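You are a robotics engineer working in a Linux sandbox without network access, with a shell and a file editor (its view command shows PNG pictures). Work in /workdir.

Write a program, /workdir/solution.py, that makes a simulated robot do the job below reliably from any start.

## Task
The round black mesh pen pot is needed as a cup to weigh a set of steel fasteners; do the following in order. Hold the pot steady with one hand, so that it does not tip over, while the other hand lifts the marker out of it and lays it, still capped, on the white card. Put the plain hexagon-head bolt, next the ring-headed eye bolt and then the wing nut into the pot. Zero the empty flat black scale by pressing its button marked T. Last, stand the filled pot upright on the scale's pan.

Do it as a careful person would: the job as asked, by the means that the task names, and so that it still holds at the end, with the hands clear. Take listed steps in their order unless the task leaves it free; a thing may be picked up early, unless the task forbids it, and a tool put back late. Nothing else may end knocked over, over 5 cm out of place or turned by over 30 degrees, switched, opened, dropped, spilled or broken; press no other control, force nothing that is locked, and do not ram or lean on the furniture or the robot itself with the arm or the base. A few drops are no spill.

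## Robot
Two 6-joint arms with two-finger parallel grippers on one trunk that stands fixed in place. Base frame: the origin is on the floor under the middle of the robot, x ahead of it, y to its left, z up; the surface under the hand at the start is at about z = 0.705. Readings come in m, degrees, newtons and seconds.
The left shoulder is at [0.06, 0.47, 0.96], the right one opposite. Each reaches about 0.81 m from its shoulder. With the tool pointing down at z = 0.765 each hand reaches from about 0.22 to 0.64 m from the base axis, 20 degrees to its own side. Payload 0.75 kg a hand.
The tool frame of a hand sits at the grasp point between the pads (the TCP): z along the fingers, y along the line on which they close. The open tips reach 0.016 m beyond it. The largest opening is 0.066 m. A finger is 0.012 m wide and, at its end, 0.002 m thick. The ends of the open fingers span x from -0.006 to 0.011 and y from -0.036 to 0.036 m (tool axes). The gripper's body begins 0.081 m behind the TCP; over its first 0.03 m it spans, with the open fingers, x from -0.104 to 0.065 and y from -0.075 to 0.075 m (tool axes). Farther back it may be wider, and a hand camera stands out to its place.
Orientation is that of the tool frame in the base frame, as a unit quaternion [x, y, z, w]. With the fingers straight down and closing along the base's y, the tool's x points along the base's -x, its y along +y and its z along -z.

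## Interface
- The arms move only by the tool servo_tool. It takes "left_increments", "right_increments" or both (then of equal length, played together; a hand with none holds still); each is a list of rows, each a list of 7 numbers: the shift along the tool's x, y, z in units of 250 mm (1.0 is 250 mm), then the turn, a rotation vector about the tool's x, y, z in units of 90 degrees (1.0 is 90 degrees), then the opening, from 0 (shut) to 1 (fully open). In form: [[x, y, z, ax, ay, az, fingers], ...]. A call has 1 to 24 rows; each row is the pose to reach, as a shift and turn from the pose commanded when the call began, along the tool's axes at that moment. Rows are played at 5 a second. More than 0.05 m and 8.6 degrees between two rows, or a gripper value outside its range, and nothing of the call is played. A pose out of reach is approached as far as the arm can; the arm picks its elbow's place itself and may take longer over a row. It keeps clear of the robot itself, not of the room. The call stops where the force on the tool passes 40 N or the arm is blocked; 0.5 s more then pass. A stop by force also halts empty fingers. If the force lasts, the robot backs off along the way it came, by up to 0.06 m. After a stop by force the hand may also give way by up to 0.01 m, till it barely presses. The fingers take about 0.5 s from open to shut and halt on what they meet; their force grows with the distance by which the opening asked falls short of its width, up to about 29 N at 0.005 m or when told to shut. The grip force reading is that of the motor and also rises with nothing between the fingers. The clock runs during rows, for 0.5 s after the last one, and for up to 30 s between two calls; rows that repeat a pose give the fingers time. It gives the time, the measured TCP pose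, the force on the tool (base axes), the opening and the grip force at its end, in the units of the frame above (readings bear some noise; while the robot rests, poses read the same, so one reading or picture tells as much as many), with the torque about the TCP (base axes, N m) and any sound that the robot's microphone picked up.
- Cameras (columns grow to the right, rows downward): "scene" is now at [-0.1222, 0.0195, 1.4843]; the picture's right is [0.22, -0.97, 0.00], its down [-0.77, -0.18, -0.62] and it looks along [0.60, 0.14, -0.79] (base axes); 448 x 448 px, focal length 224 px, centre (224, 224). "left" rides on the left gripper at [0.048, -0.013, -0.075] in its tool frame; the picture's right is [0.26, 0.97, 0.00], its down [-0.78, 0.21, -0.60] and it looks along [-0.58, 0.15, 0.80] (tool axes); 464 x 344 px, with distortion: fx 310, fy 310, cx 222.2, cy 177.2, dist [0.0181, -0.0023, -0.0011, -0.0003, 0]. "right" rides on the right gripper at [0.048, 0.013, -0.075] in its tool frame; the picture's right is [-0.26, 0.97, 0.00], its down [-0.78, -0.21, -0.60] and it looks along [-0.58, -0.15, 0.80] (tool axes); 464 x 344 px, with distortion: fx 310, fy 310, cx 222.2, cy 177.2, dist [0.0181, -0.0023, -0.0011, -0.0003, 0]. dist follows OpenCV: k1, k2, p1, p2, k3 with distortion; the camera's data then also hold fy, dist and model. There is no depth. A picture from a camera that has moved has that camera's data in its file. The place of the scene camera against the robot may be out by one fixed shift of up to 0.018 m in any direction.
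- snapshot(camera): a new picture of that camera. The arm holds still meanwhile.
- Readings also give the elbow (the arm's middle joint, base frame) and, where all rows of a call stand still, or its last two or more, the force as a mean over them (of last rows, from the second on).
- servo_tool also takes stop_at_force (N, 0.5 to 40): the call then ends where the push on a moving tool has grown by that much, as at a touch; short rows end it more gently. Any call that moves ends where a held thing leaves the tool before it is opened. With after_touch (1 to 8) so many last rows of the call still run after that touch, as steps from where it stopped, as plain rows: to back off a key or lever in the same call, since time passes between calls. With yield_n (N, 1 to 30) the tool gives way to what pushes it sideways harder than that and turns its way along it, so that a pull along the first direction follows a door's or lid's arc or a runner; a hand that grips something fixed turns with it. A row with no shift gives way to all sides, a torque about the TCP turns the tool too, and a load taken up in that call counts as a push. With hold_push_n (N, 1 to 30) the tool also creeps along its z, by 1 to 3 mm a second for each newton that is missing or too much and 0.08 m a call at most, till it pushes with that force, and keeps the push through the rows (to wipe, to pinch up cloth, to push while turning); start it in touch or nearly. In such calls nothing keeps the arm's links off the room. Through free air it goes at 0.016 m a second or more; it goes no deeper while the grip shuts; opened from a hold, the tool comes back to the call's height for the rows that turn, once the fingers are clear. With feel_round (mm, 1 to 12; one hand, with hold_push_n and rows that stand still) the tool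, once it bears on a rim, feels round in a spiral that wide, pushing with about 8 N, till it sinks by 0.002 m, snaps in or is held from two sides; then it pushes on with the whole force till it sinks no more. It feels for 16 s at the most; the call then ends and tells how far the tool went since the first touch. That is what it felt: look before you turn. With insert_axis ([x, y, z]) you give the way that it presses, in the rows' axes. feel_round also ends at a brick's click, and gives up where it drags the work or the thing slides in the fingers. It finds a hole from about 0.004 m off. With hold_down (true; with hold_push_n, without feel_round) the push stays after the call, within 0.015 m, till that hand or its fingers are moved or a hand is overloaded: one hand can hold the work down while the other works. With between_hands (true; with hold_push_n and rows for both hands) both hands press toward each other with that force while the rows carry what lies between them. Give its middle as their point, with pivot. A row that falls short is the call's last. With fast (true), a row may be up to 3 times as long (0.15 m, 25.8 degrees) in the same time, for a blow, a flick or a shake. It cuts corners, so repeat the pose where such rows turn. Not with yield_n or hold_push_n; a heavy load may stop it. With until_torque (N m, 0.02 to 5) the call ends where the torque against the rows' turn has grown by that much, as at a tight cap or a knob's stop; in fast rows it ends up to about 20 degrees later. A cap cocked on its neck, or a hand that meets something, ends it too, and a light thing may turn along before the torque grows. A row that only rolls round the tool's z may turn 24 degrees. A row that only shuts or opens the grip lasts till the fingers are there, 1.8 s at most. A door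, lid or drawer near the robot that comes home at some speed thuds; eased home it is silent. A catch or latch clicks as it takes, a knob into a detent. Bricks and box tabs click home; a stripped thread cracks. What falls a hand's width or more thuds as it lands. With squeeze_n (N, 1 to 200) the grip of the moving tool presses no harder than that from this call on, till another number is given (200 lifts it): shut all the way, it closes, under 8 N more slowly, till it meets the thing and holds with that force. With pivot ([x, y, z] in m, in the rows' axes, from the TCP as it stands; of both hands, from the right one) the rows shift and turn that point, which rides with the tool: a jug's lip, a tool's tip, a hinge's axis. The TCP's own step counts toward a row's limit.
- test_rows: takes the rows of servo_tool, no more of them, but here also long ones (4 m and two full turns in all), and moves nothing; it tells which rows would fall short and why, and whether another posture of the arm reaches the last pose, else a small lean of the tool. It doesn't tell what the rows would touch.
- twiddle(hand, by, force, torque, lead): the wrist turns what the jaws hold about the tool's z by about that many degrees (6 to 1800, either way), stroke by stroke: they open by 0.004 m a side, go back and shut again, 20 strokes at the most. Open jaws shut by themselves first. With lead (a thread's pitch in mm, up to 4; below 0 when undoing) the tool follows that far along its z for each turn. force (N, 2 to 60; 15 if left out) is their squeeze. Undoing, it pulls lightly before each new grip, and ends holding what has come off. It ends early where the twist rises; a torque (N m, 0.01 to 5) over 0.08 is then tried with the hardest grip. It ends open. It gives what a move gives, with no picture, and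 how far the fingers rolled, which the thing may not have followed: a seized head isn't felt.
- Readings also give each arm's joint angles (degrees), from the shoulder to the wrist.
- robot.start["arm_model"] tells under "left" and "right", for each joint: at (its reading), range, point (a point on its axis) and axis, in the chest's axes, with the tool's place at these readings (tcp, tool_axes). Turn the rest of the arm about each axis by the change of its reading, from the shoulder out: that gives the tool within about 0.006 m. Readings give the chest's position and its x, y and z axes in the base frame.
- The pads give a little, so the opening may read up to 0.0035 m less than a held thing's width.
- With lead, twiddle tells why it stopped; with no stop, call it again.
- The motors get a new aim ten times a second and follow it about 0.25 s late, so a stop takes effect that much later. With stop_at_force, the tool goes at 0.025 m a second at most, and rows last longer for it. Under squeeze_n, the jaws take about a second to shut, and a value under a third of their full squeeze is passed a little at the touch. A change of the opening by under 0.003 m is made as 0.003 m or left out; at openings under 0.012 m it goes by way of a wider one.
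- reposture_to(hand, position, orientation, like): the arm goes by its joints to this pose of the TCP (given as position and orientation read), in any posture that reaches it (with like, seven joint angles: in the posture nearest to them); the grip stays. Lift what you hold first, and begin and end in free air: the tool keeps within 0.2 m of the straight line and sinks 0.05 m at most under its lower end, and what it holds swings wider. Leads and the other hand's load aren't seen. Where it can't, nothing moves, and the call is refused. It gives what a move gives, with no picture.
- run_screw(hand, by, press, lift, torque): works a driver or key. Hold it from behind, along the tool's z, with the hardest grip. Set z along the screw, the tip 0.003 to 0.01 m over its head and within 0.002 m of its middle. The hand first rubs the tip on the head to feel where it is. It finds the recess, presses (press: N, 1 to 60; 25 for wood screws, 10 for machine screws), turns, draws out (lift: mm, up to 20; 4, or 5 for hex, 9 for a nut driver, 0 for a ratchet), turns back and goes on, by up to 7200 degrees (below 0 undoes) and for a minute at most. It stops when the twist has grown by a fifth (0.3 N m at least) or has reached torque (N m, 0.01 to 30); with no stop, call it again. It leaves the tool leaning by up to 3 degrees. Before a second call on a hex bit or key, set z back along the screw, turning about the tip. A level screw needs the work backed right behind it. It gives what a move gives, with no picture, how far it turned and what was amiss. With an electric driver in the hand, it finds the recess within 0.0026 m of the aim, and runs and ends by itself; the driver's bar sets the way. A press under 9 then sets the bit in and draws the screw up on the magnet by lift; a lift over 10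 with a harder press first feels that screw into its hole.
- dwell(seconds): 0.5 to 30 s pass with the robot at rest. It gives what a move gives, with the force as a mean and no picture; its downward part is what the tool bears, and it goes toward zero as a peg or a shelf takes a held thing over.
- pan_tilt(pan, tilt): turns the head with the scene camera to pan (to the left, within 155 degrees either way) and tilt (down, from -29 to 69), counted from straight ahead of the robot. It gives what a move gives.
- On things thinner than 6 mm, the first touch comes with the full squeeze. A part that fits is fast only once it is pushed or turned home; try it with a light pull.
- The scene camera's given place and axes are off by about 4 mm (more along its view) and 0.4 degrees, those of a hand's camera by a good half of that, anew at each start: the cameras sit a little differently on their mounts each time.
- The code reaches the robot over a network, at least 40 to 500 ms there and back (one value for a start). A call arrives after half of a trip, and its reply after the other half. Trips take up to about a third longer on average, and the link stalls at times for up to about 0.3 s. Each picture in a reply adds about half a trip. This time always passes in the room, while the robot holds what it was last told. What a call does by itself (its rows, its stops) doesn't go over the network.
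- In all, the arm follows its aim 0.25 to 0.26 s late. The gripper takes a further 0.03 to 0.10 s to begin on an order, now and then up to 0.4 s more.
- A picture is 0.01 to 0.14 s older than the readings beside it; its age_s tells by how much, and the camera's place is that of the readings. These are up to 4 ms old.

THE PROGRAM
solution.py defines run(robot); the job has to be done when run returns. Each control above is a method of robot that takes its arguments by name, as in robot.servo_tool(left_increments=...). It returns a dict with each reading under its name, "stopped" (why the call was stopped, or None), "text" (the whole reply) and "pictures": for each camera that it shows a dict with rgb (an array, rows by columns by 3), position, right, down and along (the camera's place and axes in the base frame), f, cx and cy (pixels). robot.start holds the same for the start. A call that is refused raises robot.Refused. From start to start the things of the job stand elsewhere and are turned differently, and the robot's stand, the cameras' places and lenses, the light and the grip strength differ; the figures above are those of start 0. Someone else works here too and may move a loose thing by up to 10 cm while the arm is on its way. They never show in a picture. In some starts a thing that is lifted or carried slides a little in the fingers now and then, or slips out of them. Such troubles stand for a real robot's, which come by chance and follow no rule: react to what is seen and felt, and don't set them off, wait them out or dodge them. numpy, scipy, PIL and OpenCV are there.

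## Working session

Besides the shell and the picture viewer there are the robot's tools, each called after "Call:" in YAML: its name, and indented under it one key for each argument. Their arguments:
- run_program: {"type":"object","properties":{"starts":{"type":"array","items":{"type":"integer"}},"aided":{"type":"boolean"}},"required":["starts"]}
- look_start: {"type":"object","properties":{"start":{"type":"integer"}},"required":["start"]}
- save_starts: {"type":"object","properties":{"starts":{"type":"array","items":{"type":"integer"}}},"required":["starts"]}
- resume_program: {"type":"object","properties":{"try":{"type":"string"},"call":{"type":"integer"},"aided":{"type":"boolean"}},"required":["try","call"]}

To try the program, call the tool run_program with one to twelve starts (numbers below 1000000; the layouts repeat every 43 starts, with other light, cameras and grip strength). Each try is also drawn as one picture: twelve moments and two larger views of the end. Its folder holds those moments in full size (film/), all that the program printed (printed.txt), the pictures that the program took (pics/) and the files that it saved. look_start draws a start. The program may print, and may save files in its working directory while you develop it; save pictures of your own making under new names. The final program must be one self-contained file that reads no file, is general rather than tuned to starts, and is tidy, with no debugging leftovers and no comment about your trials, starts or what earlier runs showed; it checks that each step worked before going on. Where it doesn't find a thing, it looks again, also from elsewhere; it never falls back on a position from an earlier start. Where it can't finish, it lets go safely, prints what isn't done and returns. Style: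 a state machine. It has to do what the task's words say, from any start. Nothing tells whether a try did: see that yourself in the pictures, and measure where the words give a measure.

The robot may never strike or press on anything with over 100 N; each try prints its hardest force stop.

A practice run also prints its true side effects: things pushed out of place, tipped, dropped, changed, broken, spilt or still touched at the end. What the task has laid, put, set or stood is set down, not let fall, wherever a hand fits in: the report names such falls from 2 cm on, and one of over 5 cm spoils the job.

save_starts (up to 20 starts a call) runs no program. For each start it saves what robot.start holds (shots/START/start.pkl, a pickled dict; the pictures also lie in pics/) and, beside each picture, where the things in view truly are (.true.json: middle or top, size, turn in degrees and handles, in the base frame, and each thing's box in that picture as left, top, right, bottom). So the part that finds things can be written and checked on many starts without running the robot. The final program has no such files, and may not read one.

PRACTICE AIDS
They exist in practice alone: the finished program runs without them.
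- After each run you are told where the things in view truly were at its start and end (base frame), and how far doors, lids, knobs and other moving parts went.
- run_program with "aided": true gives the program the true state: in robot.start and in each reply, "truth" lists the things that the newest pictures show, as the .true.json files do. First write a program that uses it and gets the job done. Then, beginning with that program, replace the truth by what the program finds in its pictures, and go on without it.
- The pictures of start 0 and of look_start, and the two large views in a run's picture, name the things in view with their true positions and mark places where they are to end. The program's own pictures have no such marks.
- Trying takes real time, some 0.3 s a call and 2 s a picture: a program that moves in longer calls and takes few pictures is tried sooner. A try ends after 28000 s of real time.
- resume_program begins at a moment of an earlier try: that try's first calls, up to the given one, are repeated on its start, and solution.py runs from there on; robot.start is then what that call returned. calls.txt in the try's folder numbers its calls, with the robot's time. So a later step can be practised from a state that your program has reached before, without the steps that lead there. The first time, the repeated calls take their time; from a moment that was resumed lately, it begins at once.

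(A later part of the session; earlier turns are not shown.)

```bash
cd /workdir; cat parts/p8_job.py
```

```text
# ---------------------------------------------------------------------------------------------
# The job
# ---------------------------------------------------------------------------------------------

State = Enum("State", "SURVEY FIND_MARKER HOLD_POT TAKE_MARKER PICK_MARKER LAY_MARKER CHECK_MARKER LET_GO_OF_POT "
                      "FIND_FASTENER PICK_FASTENER MOVE_POT INSERT_FASTENER CHECK_FASTENER ZERO_SCALE WEIGH_POT "
                      "CHECK_POT DONE")
# The state that follows a setback; where none is named the same state is tried again.
AFTER_SETBACK = {State.HOLD_POT: State.FIND_MARKER, State.TAKE_MARKER: State.FIND_MARKER,
                 State.PICK_MARKER: State.FIND_MARKER, State.CHECK_MARKER: State.FIND_MARKER,
                 State.PICK_FASTENER: State.FIND_FASTENER, State.CHECK_FASTENER: State.FIND_FASTENER,
                 State.MOVE_POT: State.FIND_FASTENER, State.WEIGH_POT: State.CHECK_POT}
STEPS = {"marker": "the marker is not on the card", "bolt": "the bolt is not in the pot",
         "eye bolt": "the eye bolt is not in the pot", "wing nut": "the wing nut is not in the pot",
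         "scale": "the scale is not zeroed", "pot": "the pot is not on the scale"}
MOST_SETBACKS = 8   # in one step
AWKWARD = 9.0       # the cost of a fastener's plan from which the pot is rather moved first

Fetch = namedtuple("Fetch", "cost grip")


class Job(Worker):
    """The state machine. Each state is the method of its name, which gives the next state."""

    def __init__(self, robot):
        super().__init__(robot)
        self.refused = robot.Refused
        self.steps = list(STEPS)   # what is still to do
        self.setbacks = Counter()
        self.sightings, self.survey_views = [], []
        self.lost_at = {}          # where things have slipped out of a hand
        self.carry = None          # a planned move of the pot
        self.pot_moves = Counter()

    def run(self):
        state = State.SURVEY
        while state != State.DONE and self.setbacks[self.steps[0]] <= MOST_SETBACKS:
            try:
                state = getattr(self, state.name.lower())()
            except (Setback, self.refused) as setback:
                print(f"{state.name}: {setback}")
                self.setbacks[self.steps[0]] += 1
                self.carefully(self.recover)
                state = AFTER_SETBACK.get(state, state)
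        self.leave()
        print("Not done: " + "; ".join(STEPS[step] for step in self.steps) if self.steps else "The job is done.")

    def finish_step(self):
        self.steps.pop(0)
        self.alarms.clear()

    def carefully(self, action, arms=None):
        """Do something with each arm, twice if the first try fails."""
        for arm in arms or self.arms.values():
            for _ in range(2):
                try:
                    action(arm)
                    break
                except (Setback, self.refused) as setback:
                    print(setback)

    def recover(self, arm):
        """After a setback: notice what has slipped, stand a lifted pot back, and return to free air."""
        if arm.held:
            arm.set_fingers(0)
        if arm.held and not arm.fits(arm.held):
            self.lost_at[arm.held] = arm.pose[0]
            self.bench.doubt(arm.pose[0], 0.2)
            self.doubted |= {arm.held} & {"pot"}
            arm.way_out = arm.way_out or (arm.pose[0] + 0.03 * UP, arm.pose[1])
            arm.release(0.02)
        if arm.held != "pot":
            arm.rise()
        elif len(arm.load) or self.setbacks["marker"] % 3 == 0 and not self.holding("marker"):
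            self.put_back(arm)

    def leave(self):
        for name in (*FASTENERS, "marker", "pot"):
            if arm := self.holding(name):
                self.carefully(self.put_back, [arm])
        self.carefully(self.park)

    # Calibration

    def survey(self):
        """Let both hands look at the scale, the pot and the card in many postures, and calibrate by that."""
        for arm in self.arms.values():
            self.park(arm)
        self.body.call("pan_tilt", pan=(0, 12, -12)[self.setbacks["marker"] % 3], tilt=50)
        scene = self.body.look("scene")
        self.sightings += [s for name in CONVINCING if (s := sight(scene, name))]
        rough = {name: outline_guesses(scene, name)[0] for name in ("scale", "pot")}
        rough.update({s.thing.name: s.thing for s in self.sightings if s.view is scene})
        self.survey_views.append(scene)
        marks = {side: FingerMarks(self.survey_with(arm, rough)) for side, arm in self.arms.items()}
        things, kept = calibrate(self.body.cameras, self.sightings, marks)
        if not {"scale", "pot"} <= set(things) or min(sum(s.view.camera.name == side for s in kept) for side in SIDES) < 6:
            raise Setback("too little was seen to calibrate the arms")
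        for camera in self.body.cameras.values():
            camera.calibrated = True
        self.things.update(things)
        views = [s.view for s in kept if s.thing.name == "pot"]
        self.bench.marker = marker_in_pot(views, things["pot"])
        for view in self.survey_views:
            self.bench.take_in(view)
        return State.HOLD_POT if self.bench.marker.score >= STANDING_SCORE else State.FIND_MARKER

    def survey_with(self, arm, rough):
        views = []
        arm.order = FULL_OPENING
        for k in range(7):
            target = list(rough.values())[k % len(rough)].p
            try:
                plan = plan_survey_look(arm, self.space(arm), target, [view.q for view in views])
                self.go(arm, plan.p, plan.R)
            except NoWay:
                continue
            views.append(self.body.look(arm.side))
            for name in CONVINCING:
                if sighting := sight(views[-1], name, rough.get(name), 0.12):
                    self.sightings.append(sighting)
                    rough.setdefault(name, sighting.thing)
        if not views:
            raise Setback(f"the {arm.side} hand cannot look at the things")
        self.survey_views += views
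        return views

    # The marker

    def find_marker(self):
        if self.holding("marker"):
            return State.LAY_MARKER
        if "marker" not in self.lost_at or not self.see_marker_lying(self.lost_at["marker"]):
            marker = marker_in_pot(self.study_marker(None), self.things["pot"])
            self.bench.marker = marker if marker.score >= STANDING_SCORE else None
            if self.bench.marker:
                return State.TAKE_MARKER if self.holding("pot") else State.HOLD_POT
            if not self.see_marker_lying(marker_lying(self.body.look("scene")).p):
                raise Setback("the marker cannot be found")
        self.locate("card")
        return State.LET_GO_OF_POT if self.marker_on_card() else State.PICK_MARKER

    def see_marker_lying(self, near):
        """Look for the marker on the table round a place, till two looks in a row agree."""
        self.things.pop("marker", None)
        last, shunned = None, []
        for _ in range(4):
            view = self.look_at(near, "card" if last else "wide", shunned=shunned)
            marker = marker_lying(view, near)
            if last and marker.score >= LYING_SCORE and marker.shift_from(last) < 0.015:
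                self.things["marker"], self.bench.marker = marker, None
                return True
            last = marker if marker.score >= LYING_SCORE else None
            near = last.p if last else near
            shunned += [] if last else [unit(view.pose()[0] - near)]
        return False

    def marker_on_card(self):
        card, marker = self.things["card"], self.things["marker"]
        return np.all(np.abs((marker.p - card.p) @ card.axes)[:2] < np.subtract(CARD_HALF, (0.03, 0.014)))

    def takings(self, arm):
        return plan_takings(self.space(arm, "marker"), self.space(arm, "marker", "table"), self.bench.marker,
                            self.known("card"))

    def hold_pot(self):
        plan = cheapest(lambda arm: plan_hold(self.space(arm, "pot"), self.things["pot"], self.bench.marker,
                                              self.takings(self.body.other(arm))), self.arms.values())
        self.pinch(plan, (GENTLE_SQUEEZE, 2 * GENTLE_SQUEEZE))
        return State.TAKE_MARKER

    def take_marker(self):
        holder = self.holding("pot")
        arm = self.body.other(holder)
        views, pot = self.study_marker([arm]), self.things["pot"]
        planned = self.bench.marker = marker_in_pot(views, pot)
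        takings = self.takings(arm)
        cost = costs_beside(takings, holder.obstacles())
        best = self.space(arm).best(takings.p, takings.R, cost, "take the marker beside the other hand")
        (before, at, _, lifted, laid), R = best.p, best.R[0]
        arm.order = MARKER_OPENING
        self.go(arm, before, R)
        arm.slide(before, R)
        marker = self.bench.marker = marker_in_pot(views + [self.body.look(arm.side)], pot)
        shift = marker.point(MARKER_HOLD) - planned.point(MARKER_HOLD)
        if marker.score < STANDING_SCORE or np.linalg.norm(shift) > 0.012:
            raise Setback("the marker is not where it was")
        arm.way_out = before, R
        arm.slide(at + shift, R, speed=0.01, within=0.002)
        arm.grip("marker", (GENTLE_SQUEEZE, FULL_SQUEEZE))
        holder.check_hold()
        arm.load, arm.rest = held_marker(marker, *arm.pose), (laid, best.R[-1])
        arm.way_out, self.bench.marker = (lifted + shift, R), None
        arm.slide(*arm.way_out, speed=0.01, within=0.008)
        arm.way_out = None
        arm.check_hold()
        return State.LAY_MARKER

    def pick_marker(self):
        marker, card = self.things["marker"], self.known("card")

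        def fetch(grip):
            space = self.space(self.arms[grip.side], "marker", "table")
            laying = space.best(*laying_poses(space, card, held_points(marker, grip.p, grip.R)), "reach the card")
            return Fetch(grip.cost + laying.cost, grip)

        self.lost_at["marker"] = marker.p
        self.pick(cheapest(fetch, self.grips(marker)).grip, marker)
        return State.LAY_MARKER

    def lay_marker(self):
        if not (arm := self.holding("marker")):
            return State.FIND_MARKER
        space = self.space(arm, "table")
        p, R, cost = laying_poses(space, self.known("card", [arm]), arm.load)
        plan = space.best(p, R, cost + 0.2 * travel(inverse(arm.side, p, R), arm.q), "reach the card")
        arm.rest = plan.p, plan.R
        self.approach(plan, 0.05)
        arm.check_hold()
        self.set_down(arm, plan.p + self.confirm(arm, "card"), plan.R)
        self.lost_at["marker"] = self.things["card"].p
        return State.CHECK_MARKER

    def check_marker(self):
        view = self.look_at(self.things["card"].p, "card")
        marker = self.things["marker"] = marker_lying(view, self.things["card"].p)
        if not self.update(view, "card"):
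            self.locate("card")
        if marker.score < LYING_SCORE or not self.marker_on_card():
            del self.things["marker"]
            raise Setback("the marker is not seen on the card")
        self.bench.take_in(view)
        return State.LET_GO_OF_POT

    def let_go_of_pot(self):
        if holder := self.holding("pot"):
            self.park(self.body.other(holder))
            self.put_back(holder)
        self.finish_step()
        return State.FIND_FASTENER

    # The fasteners

    def grips(self, thing):
        """The few best ways in which the free hands can take a thing from the table."""
        plans = [plan._replace(cost=plan.cost + 3 * self.misses[thing.name, arm.side])
                 for arm in self.free_arms(thing.p) for plan in grip_plans(self.space(arm, thing.name, "table"), thing)]
        return sorted(plans, key=lambda plan: plan.cost)[:5]

    def plan_fetch(self, thing):
        """The grip with which a fastener is best brought into the pot."""
        def fetch(grip):
            insertion = plan_insertion(self.space(self.arms[grip.side], thing.name, "pot"), self.things["pot"],
                                       held_points(thing, grip.p, grip.R), GRIPS[thing.name].thickness)
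            return Fetch(grip.cost + insertion.cost, grip)

        return cheapest(fetch, self.grips(thing))

    def plan_carry_to(self, goal):
        return cheapest(lambda arm: plan_carry(self.space(arm, "pot"), self.things["pot"], goal), self.arms.values())

    def plan_making_room(self, thing):
        """The move of the pot after which a fastener is fetched best; its cost is that of both."""
        pot = self.things["pot"]

        def move(goal):
            carry = self.plan_carry_to(goal)
            self.things["pot"] = Thing("pot", carry.foot, 0.0)
            try:
                return carry._replace(cost=3.0 + 0.3 * carry.cost + self.plan_fetch(thing).cost)
            finally:
                self.things["pot"] = pot

        return cheapest(move, self.bench.places_for_pot())

    def find_fastener(self):
        name = self.steps[0]
        if self.holding(name):
            return State.INSERT_FASTENER
        pot = self.known("pot")
        self.search(name, *((self.lost_at[name], 0.12) if name in self.lost_at else (pot.p, 0.25)))
        return State.PICK_FASTENER

    def pick_fastener(self):
        thing = self.things[self.steps[0]]
        plans = []
        for planner in (self.plan_fetch, self.plan_making_room)[:1 if self.pot_moves[thing.name] > 1 else 2]:
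            with suppress(NoWay):
                plans += [planner(thing)] if not plans or plans[0].cost > AWKWARD else []
        if not plans:
            raise Setback(f"neither hand can bring the {thing.name} to the pot")
        plan = min(plans, key=lambda plan: plan.cost)
        if isinstance(plan, Carry):
            self.carry = plan
            return State.MOVE_POT
        self.lost_at[thing.name] = thing.p
        self.pick(plan.grip, thing)
        return State.INSERT_FASTENER

    def move_pot(self):
        self.carry_pot(self.carry)
        self.pot_moves[self.steps[0]] += 1
        return State.FIND_FASTENER

    def insert_fastener(self):
        if not (arm := self.holding(self.steps[0])):
            return State.FIND_FASTENER
        pot = self.known("pot")
        plan = plan_insertion(self.space(arm, "pot"), pot, arm.load, arm.width)
        hover = pot.p[2] + POT_HEIGHT + 0.02 - place(plan.p, plan.R, arm.points())[:, 2].min()
        self.approach(plan, hover, above=(hover + 0.025) * UP)
        arm.check_hold()
        p = plan.p + self.confirm(arm, "pot")
        arm.slide(p + (hover - 0.012) * UP, plan.R, within=0.002)
        arm.slide(p, plan.R, speed=0.008)
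        last_look = Sighting(self.body.look("scene"), pot)
        if last_look.in_sight >= 8 and last_look.support < 0:
            self.raise_alarm("pot")
        arm.check_hold()
        arm.release(letting_go(arm.load, arm.width) - arm.width)
        arm.rise()
        return State.CHECK_FASTENER

    def check_fastener(self):
        name = self.steps[0]
        self.locate("pot")
        if name in self.things:
            raise Setback(f"the {name} lies beside the pot")
        self.bench.potted.append(name)
        self.finish_step()
        return State.FIND_FASTENER if self.steps[0] in FASTENERS else State.ZERO_SCALE

    # The scale

    def zero_scale(self):
        scale = self.locate("scale").thing
        plan = cheapest(lambda arm: plan_press(self.space(arm, "scale"), scale), self.arms.values())
        arm = self.approach(plan, 0.04, 0.0)
        p = plan.p + self.confirm(arm, "scale", BUTTON_AT)
        self.body.sounds.clear()
        arm.lower(p, plan.R, until="click")
        for _ in range(6):
            if not self.body.heard("click"):
                arm.push_down(0.0015)
        arm.rise()
        if not self.body.heard("click"):
            raise Setback("the button did not click")
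        self.finish_step()
        return State.WEIGH_POT

    def weigh_pot(self):
        if self.things["pot"].p[2] == TABLE:
            self.locate("pot")
        pan = self.known("scale").point(*PAN_AT, SCALE_HEIGHT)
        self.carry_pot(self.plan_carry_to(pan), "scale")
        return State.CHECK_POT

    def check_pot(self):
        shunned = []
        for _ in range(2):
            view = self.look_at(self.known("scale").p, "scale", shunned=shunned)
            self.update(view, "scale")
            scale = self.things["scale"]
            pan = scale.point(*PAN_AT, SCALE_HEIGHT)
            pot = pot_on_scale(view, pan)
            if pot.score >= RIM_SCORE and np.all(np.abs((pot.p - scale.p) @ scale.axes)[:2] < SCALE_HALF):
                self.things["pot"] = pot
                break
            shunned.append(unit(view.pose()[0] - pan))
        else:
            self.things["pot"] = Thing("pot", self.things["pot"].p, 0.0)
        if self.things["pot"] is not pot or np.linalg.norm(pot.p - pan) > 0.035:
            self.setbacks["pot"] += 1
            return State.WEIGH_POT
        self.finish_step()
        return State.DONE


def run(robot):
    Job(robot).run()
```

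```bash
cd /workdir; cat parts/p7_worker.py
```

```text
# ---------------------------------------------------------------------------------------------
# The robot at the table: moves that keep clear of what is known, and looks that add to it
# ---------------------------------------------------------------------------------------------

# How each thing is looked at: the height aimed at, the radius to be seen and the camera's distances.
LOOKS = {"scale": (0.018, 0.11, (0.32, 0.38)), "card": (0.0, 0.07, (0.24, 0.29)), "pot": (0.09, 0.05, (0.19, 0.24, 0.29)),
         "close": (0.005, 0.035, (0.19, 0.23)), "wide": (0.005, 0.08, (0.30, 0.36))}
STANDING_SCORE, LYING_SCORE = 0.15, 0.3   # from which the marker counts as found in the pot and on the table
RIM_SCORE = 0.55                          # and the pot on the scale


class Worker:
    def __init__(self, robot):
        self.body, self.bench = Body(robot), Bench()
        self.arms = self.body.arms
        self.things = self.bench.things
        self.doubted = set()   # things that have to be looked for before they are used
        self.misses = Counter()   # of grips, by thing and hand
        self.alarms = {}       # where things were expected and not seen, in the present step

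    def holding(self, name):
        return next((arm for arm in self.arms.values() if arm.held == name), None)

    def free_arms(self, target):
        """The arms that hold nothing, the nearest first."""
        nearest = [self.arms[SIDES[i]] for i in np.argsort(shoulder_distances(target))]
        return [arm for arm in nearest if not arm.held]

    def space(self, arm, *touching):
        """What an arm has to keep clear of in a job for which the other one is parked, unless that is in use."""
        other = self.body.other(arm)
        obstacles = [DECK, *arm_obstacles(other.side, other.q if other.held else parking(other.side), other.width),
                     *self.bench.obstacles(touching)]
        touched = [self.bench.obstacle("pot")] if "pot" in touching else []
        (touched if "table" in touching else obstacles).append(table_top)
        return Space(arm.side, obstacles, self.bench.clutter, touched)

    def route(self, arm, goal):
        arm.rise()
        obstacles = [DECK, table_top, *self.body.other(arm).obstacles(), *self.bench.obstacles()]
        arm.swing(plan_route(arm, goal, Space(arm.side, obstacles, self.bench.clutter)))

    def park(self, arm, loaded=False):
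        if (not arm.held or loaded and arm.held != "pot") and travel(arm.q, parking(arm.side)) > 0.4:
            self.route(arm, parking(arm.side))

    def go(self, arm, p, R):
        self.park(self.body.other(arm))
        self.route(arm, inverse(arm.side, p, R))

    def approach(self, plan, hover, opening=None, above=ABOVE):
        """Bring a hand straight down to that height over its planned pose. Gives the arm."""
        arm = self.arms[plan.side]
        arm.rise()
        arm.order = arm.order if opening is None else opening
        self.go(arm, plan.p + above, plan.R)
        arm.way_out = plan.p + above, plan.R
        arm.slide(plan.p + hover * UP, plan.R)
        return arm

    # Looking

    def look_at(self, target, kind, arms=None, shunned=()):
        """Take a picture of a place with the first of the arms that can get there."""
        height, radius, distances = LOOKS[kind]
        target = np.r_[target[:2], min(target[2], TABLE + SCALE_HEIGHT) + height]
        for arm in arms or self.free_arms(target):
            arm.rise()
            arm.order = arm.order if arm.held else FULL_OPENING
            screens = self.space(arm, *[kind, "marker"] * (kind == "pot"), "scale", *FASTENERS, "table").obstacles
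            barred = list(shunned)
            for _ in range(3):
                with suppress(NoWay):
                    plan = plan_look(arm, self.space(arm), target, radius, distances, screens, barred)
                    barred.append(unit(plan.p + plan.R @ CAMERA_AT[arm.side] - target))
                    self.go(arm, plan.p, plan.R)
                    return self.body.look(arm.side)
        raise NoWay("no hand can get near enough to look")

    def update(self, view, name, reach=0.16):
        """Take a thing's place from a picture. Gives the sighting, if there is one."""
        known = self.things.get(name)
        sighting = sight(view, name, known, reach)
        if sighting:
            self.things[name] = sighting.thing
            if name == "scale" and known and not sighting.shows_display:
                sighting.thing.yaw += np.pi * round((known.yaw - sighting.thing.yaw) / np.pi)
            if name == "pot" and known and self.bench.marker:
                self.bench.marker = self.bench.marker.moved(sighting.thing.p - known.p)
        return sighting

    def locate(self, name, arms=None, shunned=()):
        """Look for the scale, the card or the pot from one side after the other. Gives its sighting.

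        After two looks in vain the arms clear the scene camera's view, and what that shows will do.
        """
        shunned = list(shunned)
        for attempt in range(5):
            for arm in self.arms.values() if attempt == 2 else ():
                self.park(arm, loaded=True)
            afar = None
            if attempt or name not in self.things:
                afar = self.update(self.body.look("scene"), name, 1.0 if attempt > 1 else 0.16)
            known, sighting = self.things.get(name), None
            target = known.p if known else self.bench.next_to_search(self.things["pot"].p, 0.25)
            with suppress(NoWay):
                view = self.look_at(target, name if known and attempt != 3 else "wide", arms, shunned)
                sighting = self.update(view, name)
                self.bench.take_in(view)
                if not sighting or sighting.thing.shift_from(known or sighting.thing) < 0.02:
                    shunned.append(unit(view.pose()[0] - target))
            sighting = sighting or (afar if attempt > 1 else None)
            if sighting and (name != "scale" or sighting.shows_display or attempt > 2):
                self.doubted.discard(name)
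                return sighting
        raise Setback(f"the {name} cannot be found")

    def known(self, name, arms=None):
        """The scale, the card or the pot; it is looked for first if its place is in doubt."""
        if name in self.doubted or name not in self.things:
            self.locate(name, arms)
        return self.things[name]

    def confirm(self, arm, name, spot=(0, 0)):
        """Check from where the hand is that a thing has stayed in place.

        Gives how far from its expected place the hand sees that spot of it.
        """
        expected = self.things[name]
        own = Sighting(self.body.look(arm.side), expected)
        if own.agrees(expected) and own.firmness > 2:
            return own.thing.point(*spot) - expected.point(*spot)
        if not own.agrees(expected) and not Sighting(self.body.look("scene"), expected).agrees(expected):
            self.raise_alarm(name)
        return np.zeros(3)

    def raise_alarm(self, name):
        """Have a thing looked for anew, unless that has been done and it was found in this very place."""
        if name not in self.alarms or self.alarms[name].shift_from(self.things[name]) > 0.008:
            self.alarms[name] = self.things[name]
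            self.doubted.add(name)
            raise Setback(f"the {name} is not seen in its place")

    def study_marker(self, arms):
        """Look at the pot from two sides for the marker in it. Gives the pictures."""
        views, shunned = [], [self.bench.marker.axis] if self.bench.marker else []
        while len(views) < 2:
            pot = self.things["pot"]
            if self.holding("pot"):
                sighting = Sighting(self.look_at(pot.p, "pot", arms, shunned), pot)
                self.things["pot"] = sighting.thing if sighting.agrees(pot) else pot
            else:
                sighting = self.locate("pot", arms, shunned)
                views = views if sighting.thing.shift_from(pot) < 0.01 or len(shunned) > 3 else []
            views.append(sighting.view)
            shunned.append(unit(sighting.view.pose()[0] - pot.point(0, 0, POT_HEIGHT)))
        return views

    def search(self, name, centre, radius):
        """Look for a fastener, first where there are clues to it, till it is seen well from close by."""
        visited, sides = [], []
        for attempt in range(18):
            clue = self.bench.clue(name, visited, 0.85 if attempt % 3 else 0.5)
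            target = clue.p if clue else self.bench.next_to_search(centre, radius)
            shunned = [side for place, side in zip(visited, sides) if np.linalg.norm(place - target) < 0.04]
            visited.append(target)
            try:
                view = self.look_at(target, "close" if clue else "wide", shunned=shunned)
            except NoWay:
                sides.append(UP)
                continue
            sides.append(unit(view.pose()[0] - target))
            found = self.bench.take_in(view).get(name)
            if found and view.pixel_size(found.p) < 0.0009:
                return found
            if clue and clue.name == name and clue.score >= SURE and not attempt:
                centre, radius = clue.p, 0.12
                self.bench.doubt(centre, 0.13)
        raise Setback(f"the {name} cannot be found")

    # Handling

    def pinch(self, plan, squeezes):
        """Take the pot by its wall. Gives the arm."""
        arm = self.approach(plan, 0.05, PINCH_OPENING)
        shift = self.confirm(arm, "pot")
        arm.slide(plan.p + shift + 0.03 * UP, plan.R, within=0.002)
        arm.slide(plan.p + shift, plan.R, speed=0.008, within=0.002)
        arm.grip("pot", squeezes)
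        return arm

    def see_again(self, arm, thing):
        """Check from just above a thing that it still lies there. Gives its place as seen from there."""
        if thing.name == "marker":
            self.confirm(arm, "marker")
            return thing
        view = self.body.look(arm.side)
        seen = Oddness(view, Grid.around(thing.p, 0.1, 0.001), self.bench.hidden(view)).follow(thing) or thing
        if seen.score < 0.5 or seen.shift_from(thing) > 0.012:
            self.raise_alarm(thing.name)
            return thing
        return seen

    def pick(self, plan, thing):
        """Take a thing that lies on the table with the fingertips, and lift it."""
        grip = GRIPS[thing.name]
        arm = self.approach(plan, HOVER, grip.opening)
        seen = self.see_again(arm, thing)
        p = plan.p + seen.p - thing.p
        self.misses[thing.name, arm.side] += 1
        # A hand that leans sideways meets the table early with its lower finger, so it shuts in two stages.
        roll = abs(plan.R[2, 1])
        for opening, above in ((grip.opening, 0.008), (grip.thickness + 0.007, 0.0))[:1 + (roll > 0.15)]:
            if opening != arm.order:
                arm.set_fingers(opening)
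            if arm.lower(p + (opening - grip.thickness) / 2 * roll * UP, plan.R, above) > 0.007:
                raise Setback(f"the {arm.side} hand met something over the {thing.name}")
        arm.grip(thing.name)
        arm.load = held_points(seen, p, plan.R)
        self.bench.forget(thing, thing.name)
        arm.rise()
        arm.check_hold()
        self.misses[thing.name, arm.side] -= 1

    def set_down(self, arm, p, R):
        """Lower what the hand holds till it bears in this pose, let go of it and rise.

        What can roll is let go with the fingertips clear of the table, and they leave it slowly.
        """
        arm.lower(p, R, above=0.014, below=0.014, press=-0.004)
        if arm.held != "pot":
            arm.slide(arm.pose[0] + 0.002 * UP, R, speed=0.003, tries=0)
        arm.check_hold()
        arm.release(0.016)
        arm.slide(arm.pose[0] + 0.016 * UP, R, speed=0.003, tries=0)
        arm.rise()

    def put_back(self, arm):
        """Free a hand safely: what it holds is set down where it was taken or was meant to lie."""
        p, R = arm.rest
        if arm.held == "pot" and not len(arm.load):
            arm.release(0.016)
            arm.rise()
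            self.doubted.add("pot")
            return
        if arm.held == "pot":
            arm.slide(p + (POT_TRAVEL - self.things["pot"].p[2]) * UP, R, speed=0.012)
            arm.way_out = p + ABOVE, R
        else:
            self.approach(Plan(0, arm.side, p, R), HOVER)
        self.set_down(arm, p, R)

    def carry_pot(self, carry, onto=None):
        """Stand the pot in another place: on the table, or on the thing that is named."""
        arm = self.pinch(carry.pinch, (GENTLE_SQUEEZE, FULL_SQUEEZE))
        p, R = arm.rest
        pot = self.things["pot"]
        arm.load, arm.way_out = (rod(pot.p, pot.p + POT_HEIGHT * UP, POT_RADIUS, 16) - p) @ R, None
        self.doubted.add("pot")
        arm.slide(p + (POT_TRAVEL - pot.p[2]) * UP, R, speed=0.008, within=0.005)
        arm.check_hold()
        p, R = carry.setting.p, carry.setting.R
        arm.slide(p + (POT_TRAVEL - carry.foot[2]) * UP, R, speed=0.012)
        arm.check_hold()
        if onto:
            self.confirm(arm, onto)
        arm.way_out = p + ABOVE, R
        self.set_down(arm, p, R)
        self.things["pot"] = Thing("pot", carry.foot, 0.0, level=carry.foot[2])
```

```bash
cd /workdir; cat parts/p6_motion.py parts/p5a_bench.py
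```

```text
# ---------------------------------------------------------------------------------------------
# Moving
# ---------------------------------------------------------------------------------------------

STEP = 0.003
GENTLE_SQUEEZE, FULL_SQUEEZE = 6, 200
GRIP_WIDTHS = {"pot": (0.001, 0.015), "marker": (0.012, 0.024), "bolt": (0.005, 0.021), "eye bolt": (0.003, 0.012),
               "wing nut": (0.001, 0.022)}


class Arm:
    """One arm, moved in true coordinates: readings are corrected by the learnt joint offsets.

    The soft joints rest off their command. That difference (the lead) is kept through a move and
    trimmed by the readings afterwards.
    """

    def __init__(self, body, side):
        self.body, self.side = body, side
        self.camera = Camera(side)
        self.command = self.read_pose()
        self.order = self.width        # the opening that was last asked for
        self.held = None               # the name of what the fingers hold
        self.load = NO_LOAD            # and its corners, in the tool frame
        self.rest = None               # a pose in which that thing would stand or lie safely
        self.way_out = None            # a pose in free air that the hand can slide back to

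    def reading(self, name):
        return self.body.readings[f"{self.side}_{name}"]

    def read_pose(self):
        return np.array(self.reading("position")), Rotation.from_quat(self.reading("orientation")).as_matrix()

    @property
    def width(self):
        return float(self.reading("width"))

    @property
    def offsets(self):
        return self.camera.errors[:6]

    @property
    def q(self):
        return inverse(self.side, *self.read_pose()) + self.offsets

    @property
    def pose(self):
        return forward(self.side, self.q)

    @property
    def lead(self):
        return inverse(self.side, *self.command) + self.offsets - self.q

    def points(self):
        return np.vstack([hand_points(max(self.width, self.order)), self.load])

    def obstacles(self):
        return arm_obstacles(self.side, self.q, self.width)

    def play(self, path, speed, rest=2, patience=2, **options):
        """Command the joint angles of a path, in rows of at most `speed` metres.

        A stretched arm goes slowly, and more slowly still once its own friction has stopped it.
        """
        corners = [inverse(self.side, *self.command)] + [q - self.offsets for q in path]
        fine = np.vstack(corners[:1] + [np.linspace(a, b, 2 + int(np.abs(b - a).max() / (0.25 * DEG)))[1:]
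                                        for a, b in zip(corners, corners[1:])])
        fine[:, 2] = np.maximum(fine[:, 2], UPPER_BEND + 8 * DEG)
        p, R = forward(self.side, fine)
        effort = np.cumsum(np.max([np.linalg.norm(np.diff(p, axis=0), axis=1) / speed,
                                   Rotation.from_matrix(flip(R[:-1]) @ R[1:]).magnitude() / (7.5 * DEG),
                                   np.abs(np.diff(np.minimum(fine[:, 2], STRETCHED))) / ((0.5 + patience) * DEG)], 0))
        marks = np.linspace(0, effort[-1], int(effort[-1]) + 2)[1:]
        rows = list(np.minimum(np.searchsorted(effort, marks), len(effort) - 1) + 1) + [-1] * rest
        while rows:
            batch, rows = rows[:24], rows[24:]
            p0, R0 = self.command
            increments = [[*map(float, (p[i] - p0) @ R0 / 0.25), *map(float, spin_of(R0.T @ R[i]) / (90 * DEG)),
                           float(np.clip(self.order / FULL_OPENING, 0, 1))] for i in batch]
            reply = self.body.call("servo_tool", **{f"{self.side}_increments": increments}, **options)
            self.command = p[batch[-1]], R[batch[-1]]
            if reply["stopped"] or f"{self.side} hand out of reach" in reply["text"]:
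                self.command = self.read_pose()
                reason = reply["stopped"] or "out of reach"
                if not patience or "force" not in reason or self.q[2] > STRETCHED:
                    raise Setback(f"the {self.side} arm has stopped: {reason}")
                ahead = fine[travel(fine + self.offsets, self.q).argmin():] + self.offsets
                return self.play(ahead, speed / 2, rest, patience - 1, **options)

    def lead_toward(self, q):
        """The lead for a move to q: the shoulder starts only once its slack is taken up."""
        lead, change = self.lead, q[1] - self.q[1]
        if change > 0.1 * DEG:
            lead[1] = max(lead[1], 0.3 * DEG)
        elif change < -0.1 * DEG:
            lead[1] = min(lead[1], -1.2 * DEG)
        return lead

    def swing(self, path):
        """Move by the joints through the given postures."""
        self.play([q - (0, 0.5 * DEG, 0, 0, 0, 0) for q in path], 0.035)

    def slide(self, p, R, speed=0.015, within=0.003, tries=3):
        """Move in a straight line, then trim until the hand is within that distance."""
        p0, R0 = self.pose
        t = np.linspace(0, 1, 9)[1:, None]
        path = inverse(self.side, p0 + t * (p - p0), R0 @ spin(t * spin_of(R0.T @ R)))
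        goal = path[-1]
        if np.abs(np.diff(np.vstack([self.q, path]), axis=0)).max() > 40 * DEG:
            raise Setback(f"the {self.side} wrist cannot follow a straight line here")
        self.play(path + self.lead_toward(goal), speed)
        for _ in range(tries):
            if np.linalg.norm(self.pose[0] - p) < within:
                break
            self.play([self.q + 0.8 * (goal - self.q) + self.lead_toward(goal)], speed)

    def lower(self, p, R, above=0.008, below=0.008, press=0.001, until=None):
        """Come down in small steps onto something that is expected in this pose, and rest on it.

        The command is left `press` lower than where the hand came to bear. A sound may end the move
        sooner. Gives the height of the hand over that pose.
        """
        self.slide(p + above * UP, R, speed=0.01, tries=1)
        stalls, free_lead = 0, self.lead
        for _ in range(int((above + below) / STEP) + 6):
            height = self.pose[0][2] - p[2]
            if height < -below:
                break
            self.slide(p + (height - STEP) * UP, R, tries=0)
            if until and self.body.heard(until):
                return self.pose[0][2] - p[2]
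            if height - (self.pose[0][2] - p[2]) > STEP / 3:
                stalls, free_lead = 0, self.lead
            elif (stalls := stalls + 1) > (height > STEP):
                self.play([inverse(self.side, self.pose[0] - press * UP, R) + free_lead], 0.01, rest=1)
                return self.pose[0][2] - p[2]
        raise Setback(f"the {self.side} hand met nothing where it came down")

    def push_down(self, depth):
        p, R = forward(self.side, self.q + self.lead)
        self.play([inverse(self.side, p - depth * UP, R)], 0.01, rest=1)

    def rise(self):
        """Go back to free air."""
        if self.way_out:
            way_out, self.way_out = self.way_out, None
            self.slide(*way_out, within=0.015, tries=2)

    def set_fingers(self, opening, **options):
        self.order = float(np.clip(opening, 0, FULL_OPENING))
        self.play([self.q + self.lead], 0.01, rest=3, **options)

    def grip(self, name, squeezes=(FULL_SQUEEZE,)):
        """Shut the fingers on a thing, with one squeeze after the other. Their width then has to fit it."""
        opening = self.order
        for squeeze in squeezes:
            self.set_fingers(0, squeeze_n=squeeze)
        if not self.fits(name):
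            self.set_fingers(opening)
            raise Setback(f"the {self.side} hand did not get hold of the {name}")
        self.held, self.rest = name, self.pose

    def fits(self, name):
        return GRIP_WIDTHS[name][0] < self.width < GRIP_WIDTHS[name][1]

    def check_hold(self):
        if not self.fits(self.held):
            raise Setback(f"the {self.held} has slipped out of the {self.side} hand")

    def release(self, wider):
        self.held, self.load = None, NO_LOAD
        self.set_fingers(self.width + wider, squeeze_n=FULL_SQUEEZE)


class Body:
    """The robot with its latest readings."""

    def __init__(self, robot):
        self.robot = robot
        self.readings = dict(robot.start)
        self.sounds = []
        self.arms = {side: Arm(self, side) for side in SIDES}
        self.cameras = {"scene": Camera("scene"), **{side: arm.camera for side, arm in self.arms.items()}}

    def call(self, control, **arguments):
        reply = getattr(self.robot, control)(**arguments)
        self.readings.update(reply)
        self.sounds += [line for line in reply["text"].splitlines() if line.startswith("heard")]
        return reply

    def look(self, name):
        return View(self.cameras[name], self.call("snapshot", camera=name)["pictures"][name], self.arms)

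    def heard(self, sound):
        return any(sound in line for line in self.sounds)

    def other(self, arm):
        return self.arms[SIDES[1 - SIDES.index(arm.side)]]


# ---------------------------------------------------------------------------------------------
# What is known of the table
# ---------------------------------------------------------------------------------------------

class Clutter:
    """Other things on the table: all space that stands on it and was never seen against bare table."""

    def __init__(self):
        self.grid = Grid(np.subtract(WORK_AREA[0], 0.05), np.add(WORK_AREA[1], 0.05), 0.01)
        self.cells = np.stack([self.grid.points(TABLE + 0.005 + 0.01 * k) for k in range(12)], 2)
        self.seen, self.bare = np.zeros((2, *self.cells.shape[:3]), int)
        self.field = np.ones(self.seen.shape)

    def carve(self, view):
        smooth = cv2.medianBlur(view.rgb, 5)
        bare = (smooth / np.percentile(smooth[~view.blind], 75, axis=0)).min(2) > 0.5
        pixels = view.project(self.cells)
        seen = view.clear(pixels)
        self.seen += seen
        self.bare += seen & (sample(bare.astype(np.float32), pixels) > 0.5)

    def settle(self, known):
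        """Work out the distances, leaving out the space in and near the known obstacles."""
        unclear = self.bare < np.where(self.seen > 4, 2, 1)
        unclear[gap(self.cells[:, :, :1, None], known)[..., 0] < 0.02] = False
        unclear[..., 0] = cv2.morphologyEx(unclear[..., 0].astype(np.uint8), cv2.MORPH_OPEN, np.ones((3, 3)))
        solid = np.pad(np.cumprod(unclear, axis=2), ((1, 1), (1, 1), (0, 6)))
        self.field = 0.01 * (distance_transform_edt(solid == 0) - 0.5)[1:-1, 1:-1]

    def __call__(self, points):
        index = np.moveaxis((points - self.cells[0, 0, 0]) / 0.01, -1, 0)
        return map_coordinates(self.field, index, order=1, mode="nearest")


TALLEST = 0.14   # how high the table counts as taken before it has been surveyed
SURE = 0.7       # the score from which a fastener that is all in sight is taken for what it looks like


class Bench:
    """The latest places of the things, the clues to the fasteners, and what has not been seen yet."""

    def __init__(self):
        self.things = {}       # what stands or lies on the table, by name
        self.marker = None     # the marker while it stands in the pot
        self.clues = []
        self.potted = []
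        self.clutter = Clutter()
        self.grid = Grid(*WORK_AREA, 0.02)
        self.unseen = np.ones(self.grid.shape)

    def obstacle(self, name):
        thing = self.things[name]
        if name == "pot":
            return tube(thing.p, -1.0, POT_RADIUS, POT_HEIGHT)
        half = {"scale": (*SCALE_HALF, SCALE_HEIGHT), "card": (*CARD_HALF, CARD_HEIGHT)}.get(name)
        half = half or np.abs(np.vstack(SHAPES[name])).max(0)
        return box(thing.p, thing.axes, np.negative(half), half)

    def obstacles(self, without=()):
        if not self.things:
            return [lambda points: points[..., 2] - TABLE - TALLEST]
        found = [self.obstacle(name) for name in self.things if name not in ("card", *without)]
        return found + ([self.marker.obstacle()] if self.marker and "marker" not in without else [])

    def hidden(self, view):
        """The pixels in which known things could be taken for a fastener."""
        solids = [self.marker.corners()] if self.marker else []
        if marker := self.things.get("marker"):
            solids.append(place(marker.p, marker.axes, np.vstack(SHAPES["marker"])))
        if pot := self.things.get("pot"):
            solids.append(rod(pot.p, pot.p + POT_HEIGHT * UP, POT_RADIUS + 0.002, 16))
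        if scale := self.things.get("scale"):
            corners = np.stack(choices((-1, 1), (-1, 1), (0, 1)), -1) * (*SCALE_HALF, BUTTON_HEIGHT)
            solids.append(place(scale.p, scale.axes, corners))
        if card := self.things.get("card"):
            corners = place(card.p, card.axes, np.stack(choices((-1, 1), (-1, 1), 0), -1) * (*CARD_HALF, 0) * 0.93)
            solids += [rod(corner, corner + CARD_HEIGHT * UP, 0.014) for corner in corners]
        return view.cover(solids, 3)

    def take_in(self, view):
        """Learn what a picture tells of clutter and fasteners. Gives the fasteners that it shows for sure."""
        self.clutter.carve(view)
        self.clutter.settle([self.obstacle(name) for name in ("pot", "scale") if name in self.things])
        if view.camera.name not in SIDES:
            return {}
        hidden, eye = self.hidden(view), view.pose()[0]
        cells = self.grid.points(TABLE)
        pixels = view.project(cells[..., None, :] + ring(0.03, 0.0, 6)[0])
        shown = (view.clear(pixels) & (sample(hidden.astype(np.float32), pixels) == 0)).all(-1)
        self.unseen[shown & (unit(eye - cells)[..., 2] > 0.68)] *= 0.1
        found = sorted(Oddness(view, Grid(*WORK_AREA, 0.001), hidden).fasteners(), key=lambda thing: thing.score)
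        self.clues += found
        sure = {thing.name: thing for thing in found if thing.whole and thing.score >= SURE}
        self.things.update({name: thing for name, thing in sure.items() if name not in self.potted})
        return sure

    def clue(self, name, visited, least):
        """The likeliest place of a fastener by what has been seen, if it scores enough; it is given only once."""
        taken = [self.obstacle(other) for other in (*FASTENERS, "marker") if other != name and other in self.things]
        ranks = {clue: clue.score + 0.2 * (clue.name == name) for clue in self.clues
                 if gap(clue.point(0, 0, 0.005)[None], taken + [self.clutter]) > 0.004
                 and sum(np.linalg.norm(clue.p - place) < 0.03 for place in visited) < 1 + 2 * (clue.name == name)}
        clue = self.things.get(name) or max((c for c in ranks if ranks[c] >= least), key=ranks.get, default=None)
        if clue:
            self.forget(clue, name)
        return clue

    def forget(self, thing, name):
        self.things.pop(name, None)
        self.clues = [clue for clue in self.clues if clue.shift_from(thing) > 0.03]

    def doubt(self, centre, radius):
        """The table round this place has to be seen anew."""
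        self.unseen[np.linalg.norm(self.grid.points(TABLE)[..., :2] - centre[:2], axis=-1) < radius] = 1.0

    def next_to_search(self, centre, radius):
        """The middle of the part of the table that is likeliest to show something new."""
        cells = self.grid.points(TABLE)
        near = np.exp(-(np.linalg.norm(cells[..., :2] - centre[:2], axis=-1) / radius) ** 2 / 2)
        free = np.where(self.clutter(cells + 0.005 * UP) > 0, 1.0, 0.2)
        usable = (shoulder_distances(cells).min(0) < 0.76) & (cells[..., 0] > DECK_FRONT + 0.02)
        weights = gaussian_filter(self.unseen * near * free * usable, 2.0)
        best = np.unravel_index(weights.argmax(), weights.shape)
        self.unseen[np.linalg.norm(cells - cells[best], axis=-1) < 0.07] *= 0.4
        return cells[best]

    def places_for_pot(self, count=4):
        """Free places on the table, well apart from each other, that both hands reach best."""
        cells = self.grid.points(TABLE).reshape(-1, 3)
        small = [self.obstacle(name) for name in self.things if name in FASTENERS]
        large = [self.obstacle(name) for name in self.things if name not in ("pot", *FASTENERS)] + [self.clutter]
        room = gap(cells[:, None] + 0.005 * UP, large) - POT_RADIUS
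        cost = np.where((room > 0.02) & (cells[:, 0] > DECK_FRONT + 0.11), shortfall(room, 0.06), np.inf)
        cost += 12 * shoulder_distances(cells).max(0) + 3 * np.linalg.norm(cells - self.things["pot"].p, axis=-1)
        if small:
            room = gap(cells[:, None], small) - POT_RADIUS
            cost += np.where(room > 0.03, 6 * shortfall(room, 0.12), np.inf)
        places = []
        while len(places) < count and np.isfinite(cost).any():
            places.append(cells[cost.argmin()])
            cost[np.linalg.norm(cells - places[-1], axis=-1) < 0.05] = np.inf
        return places
```

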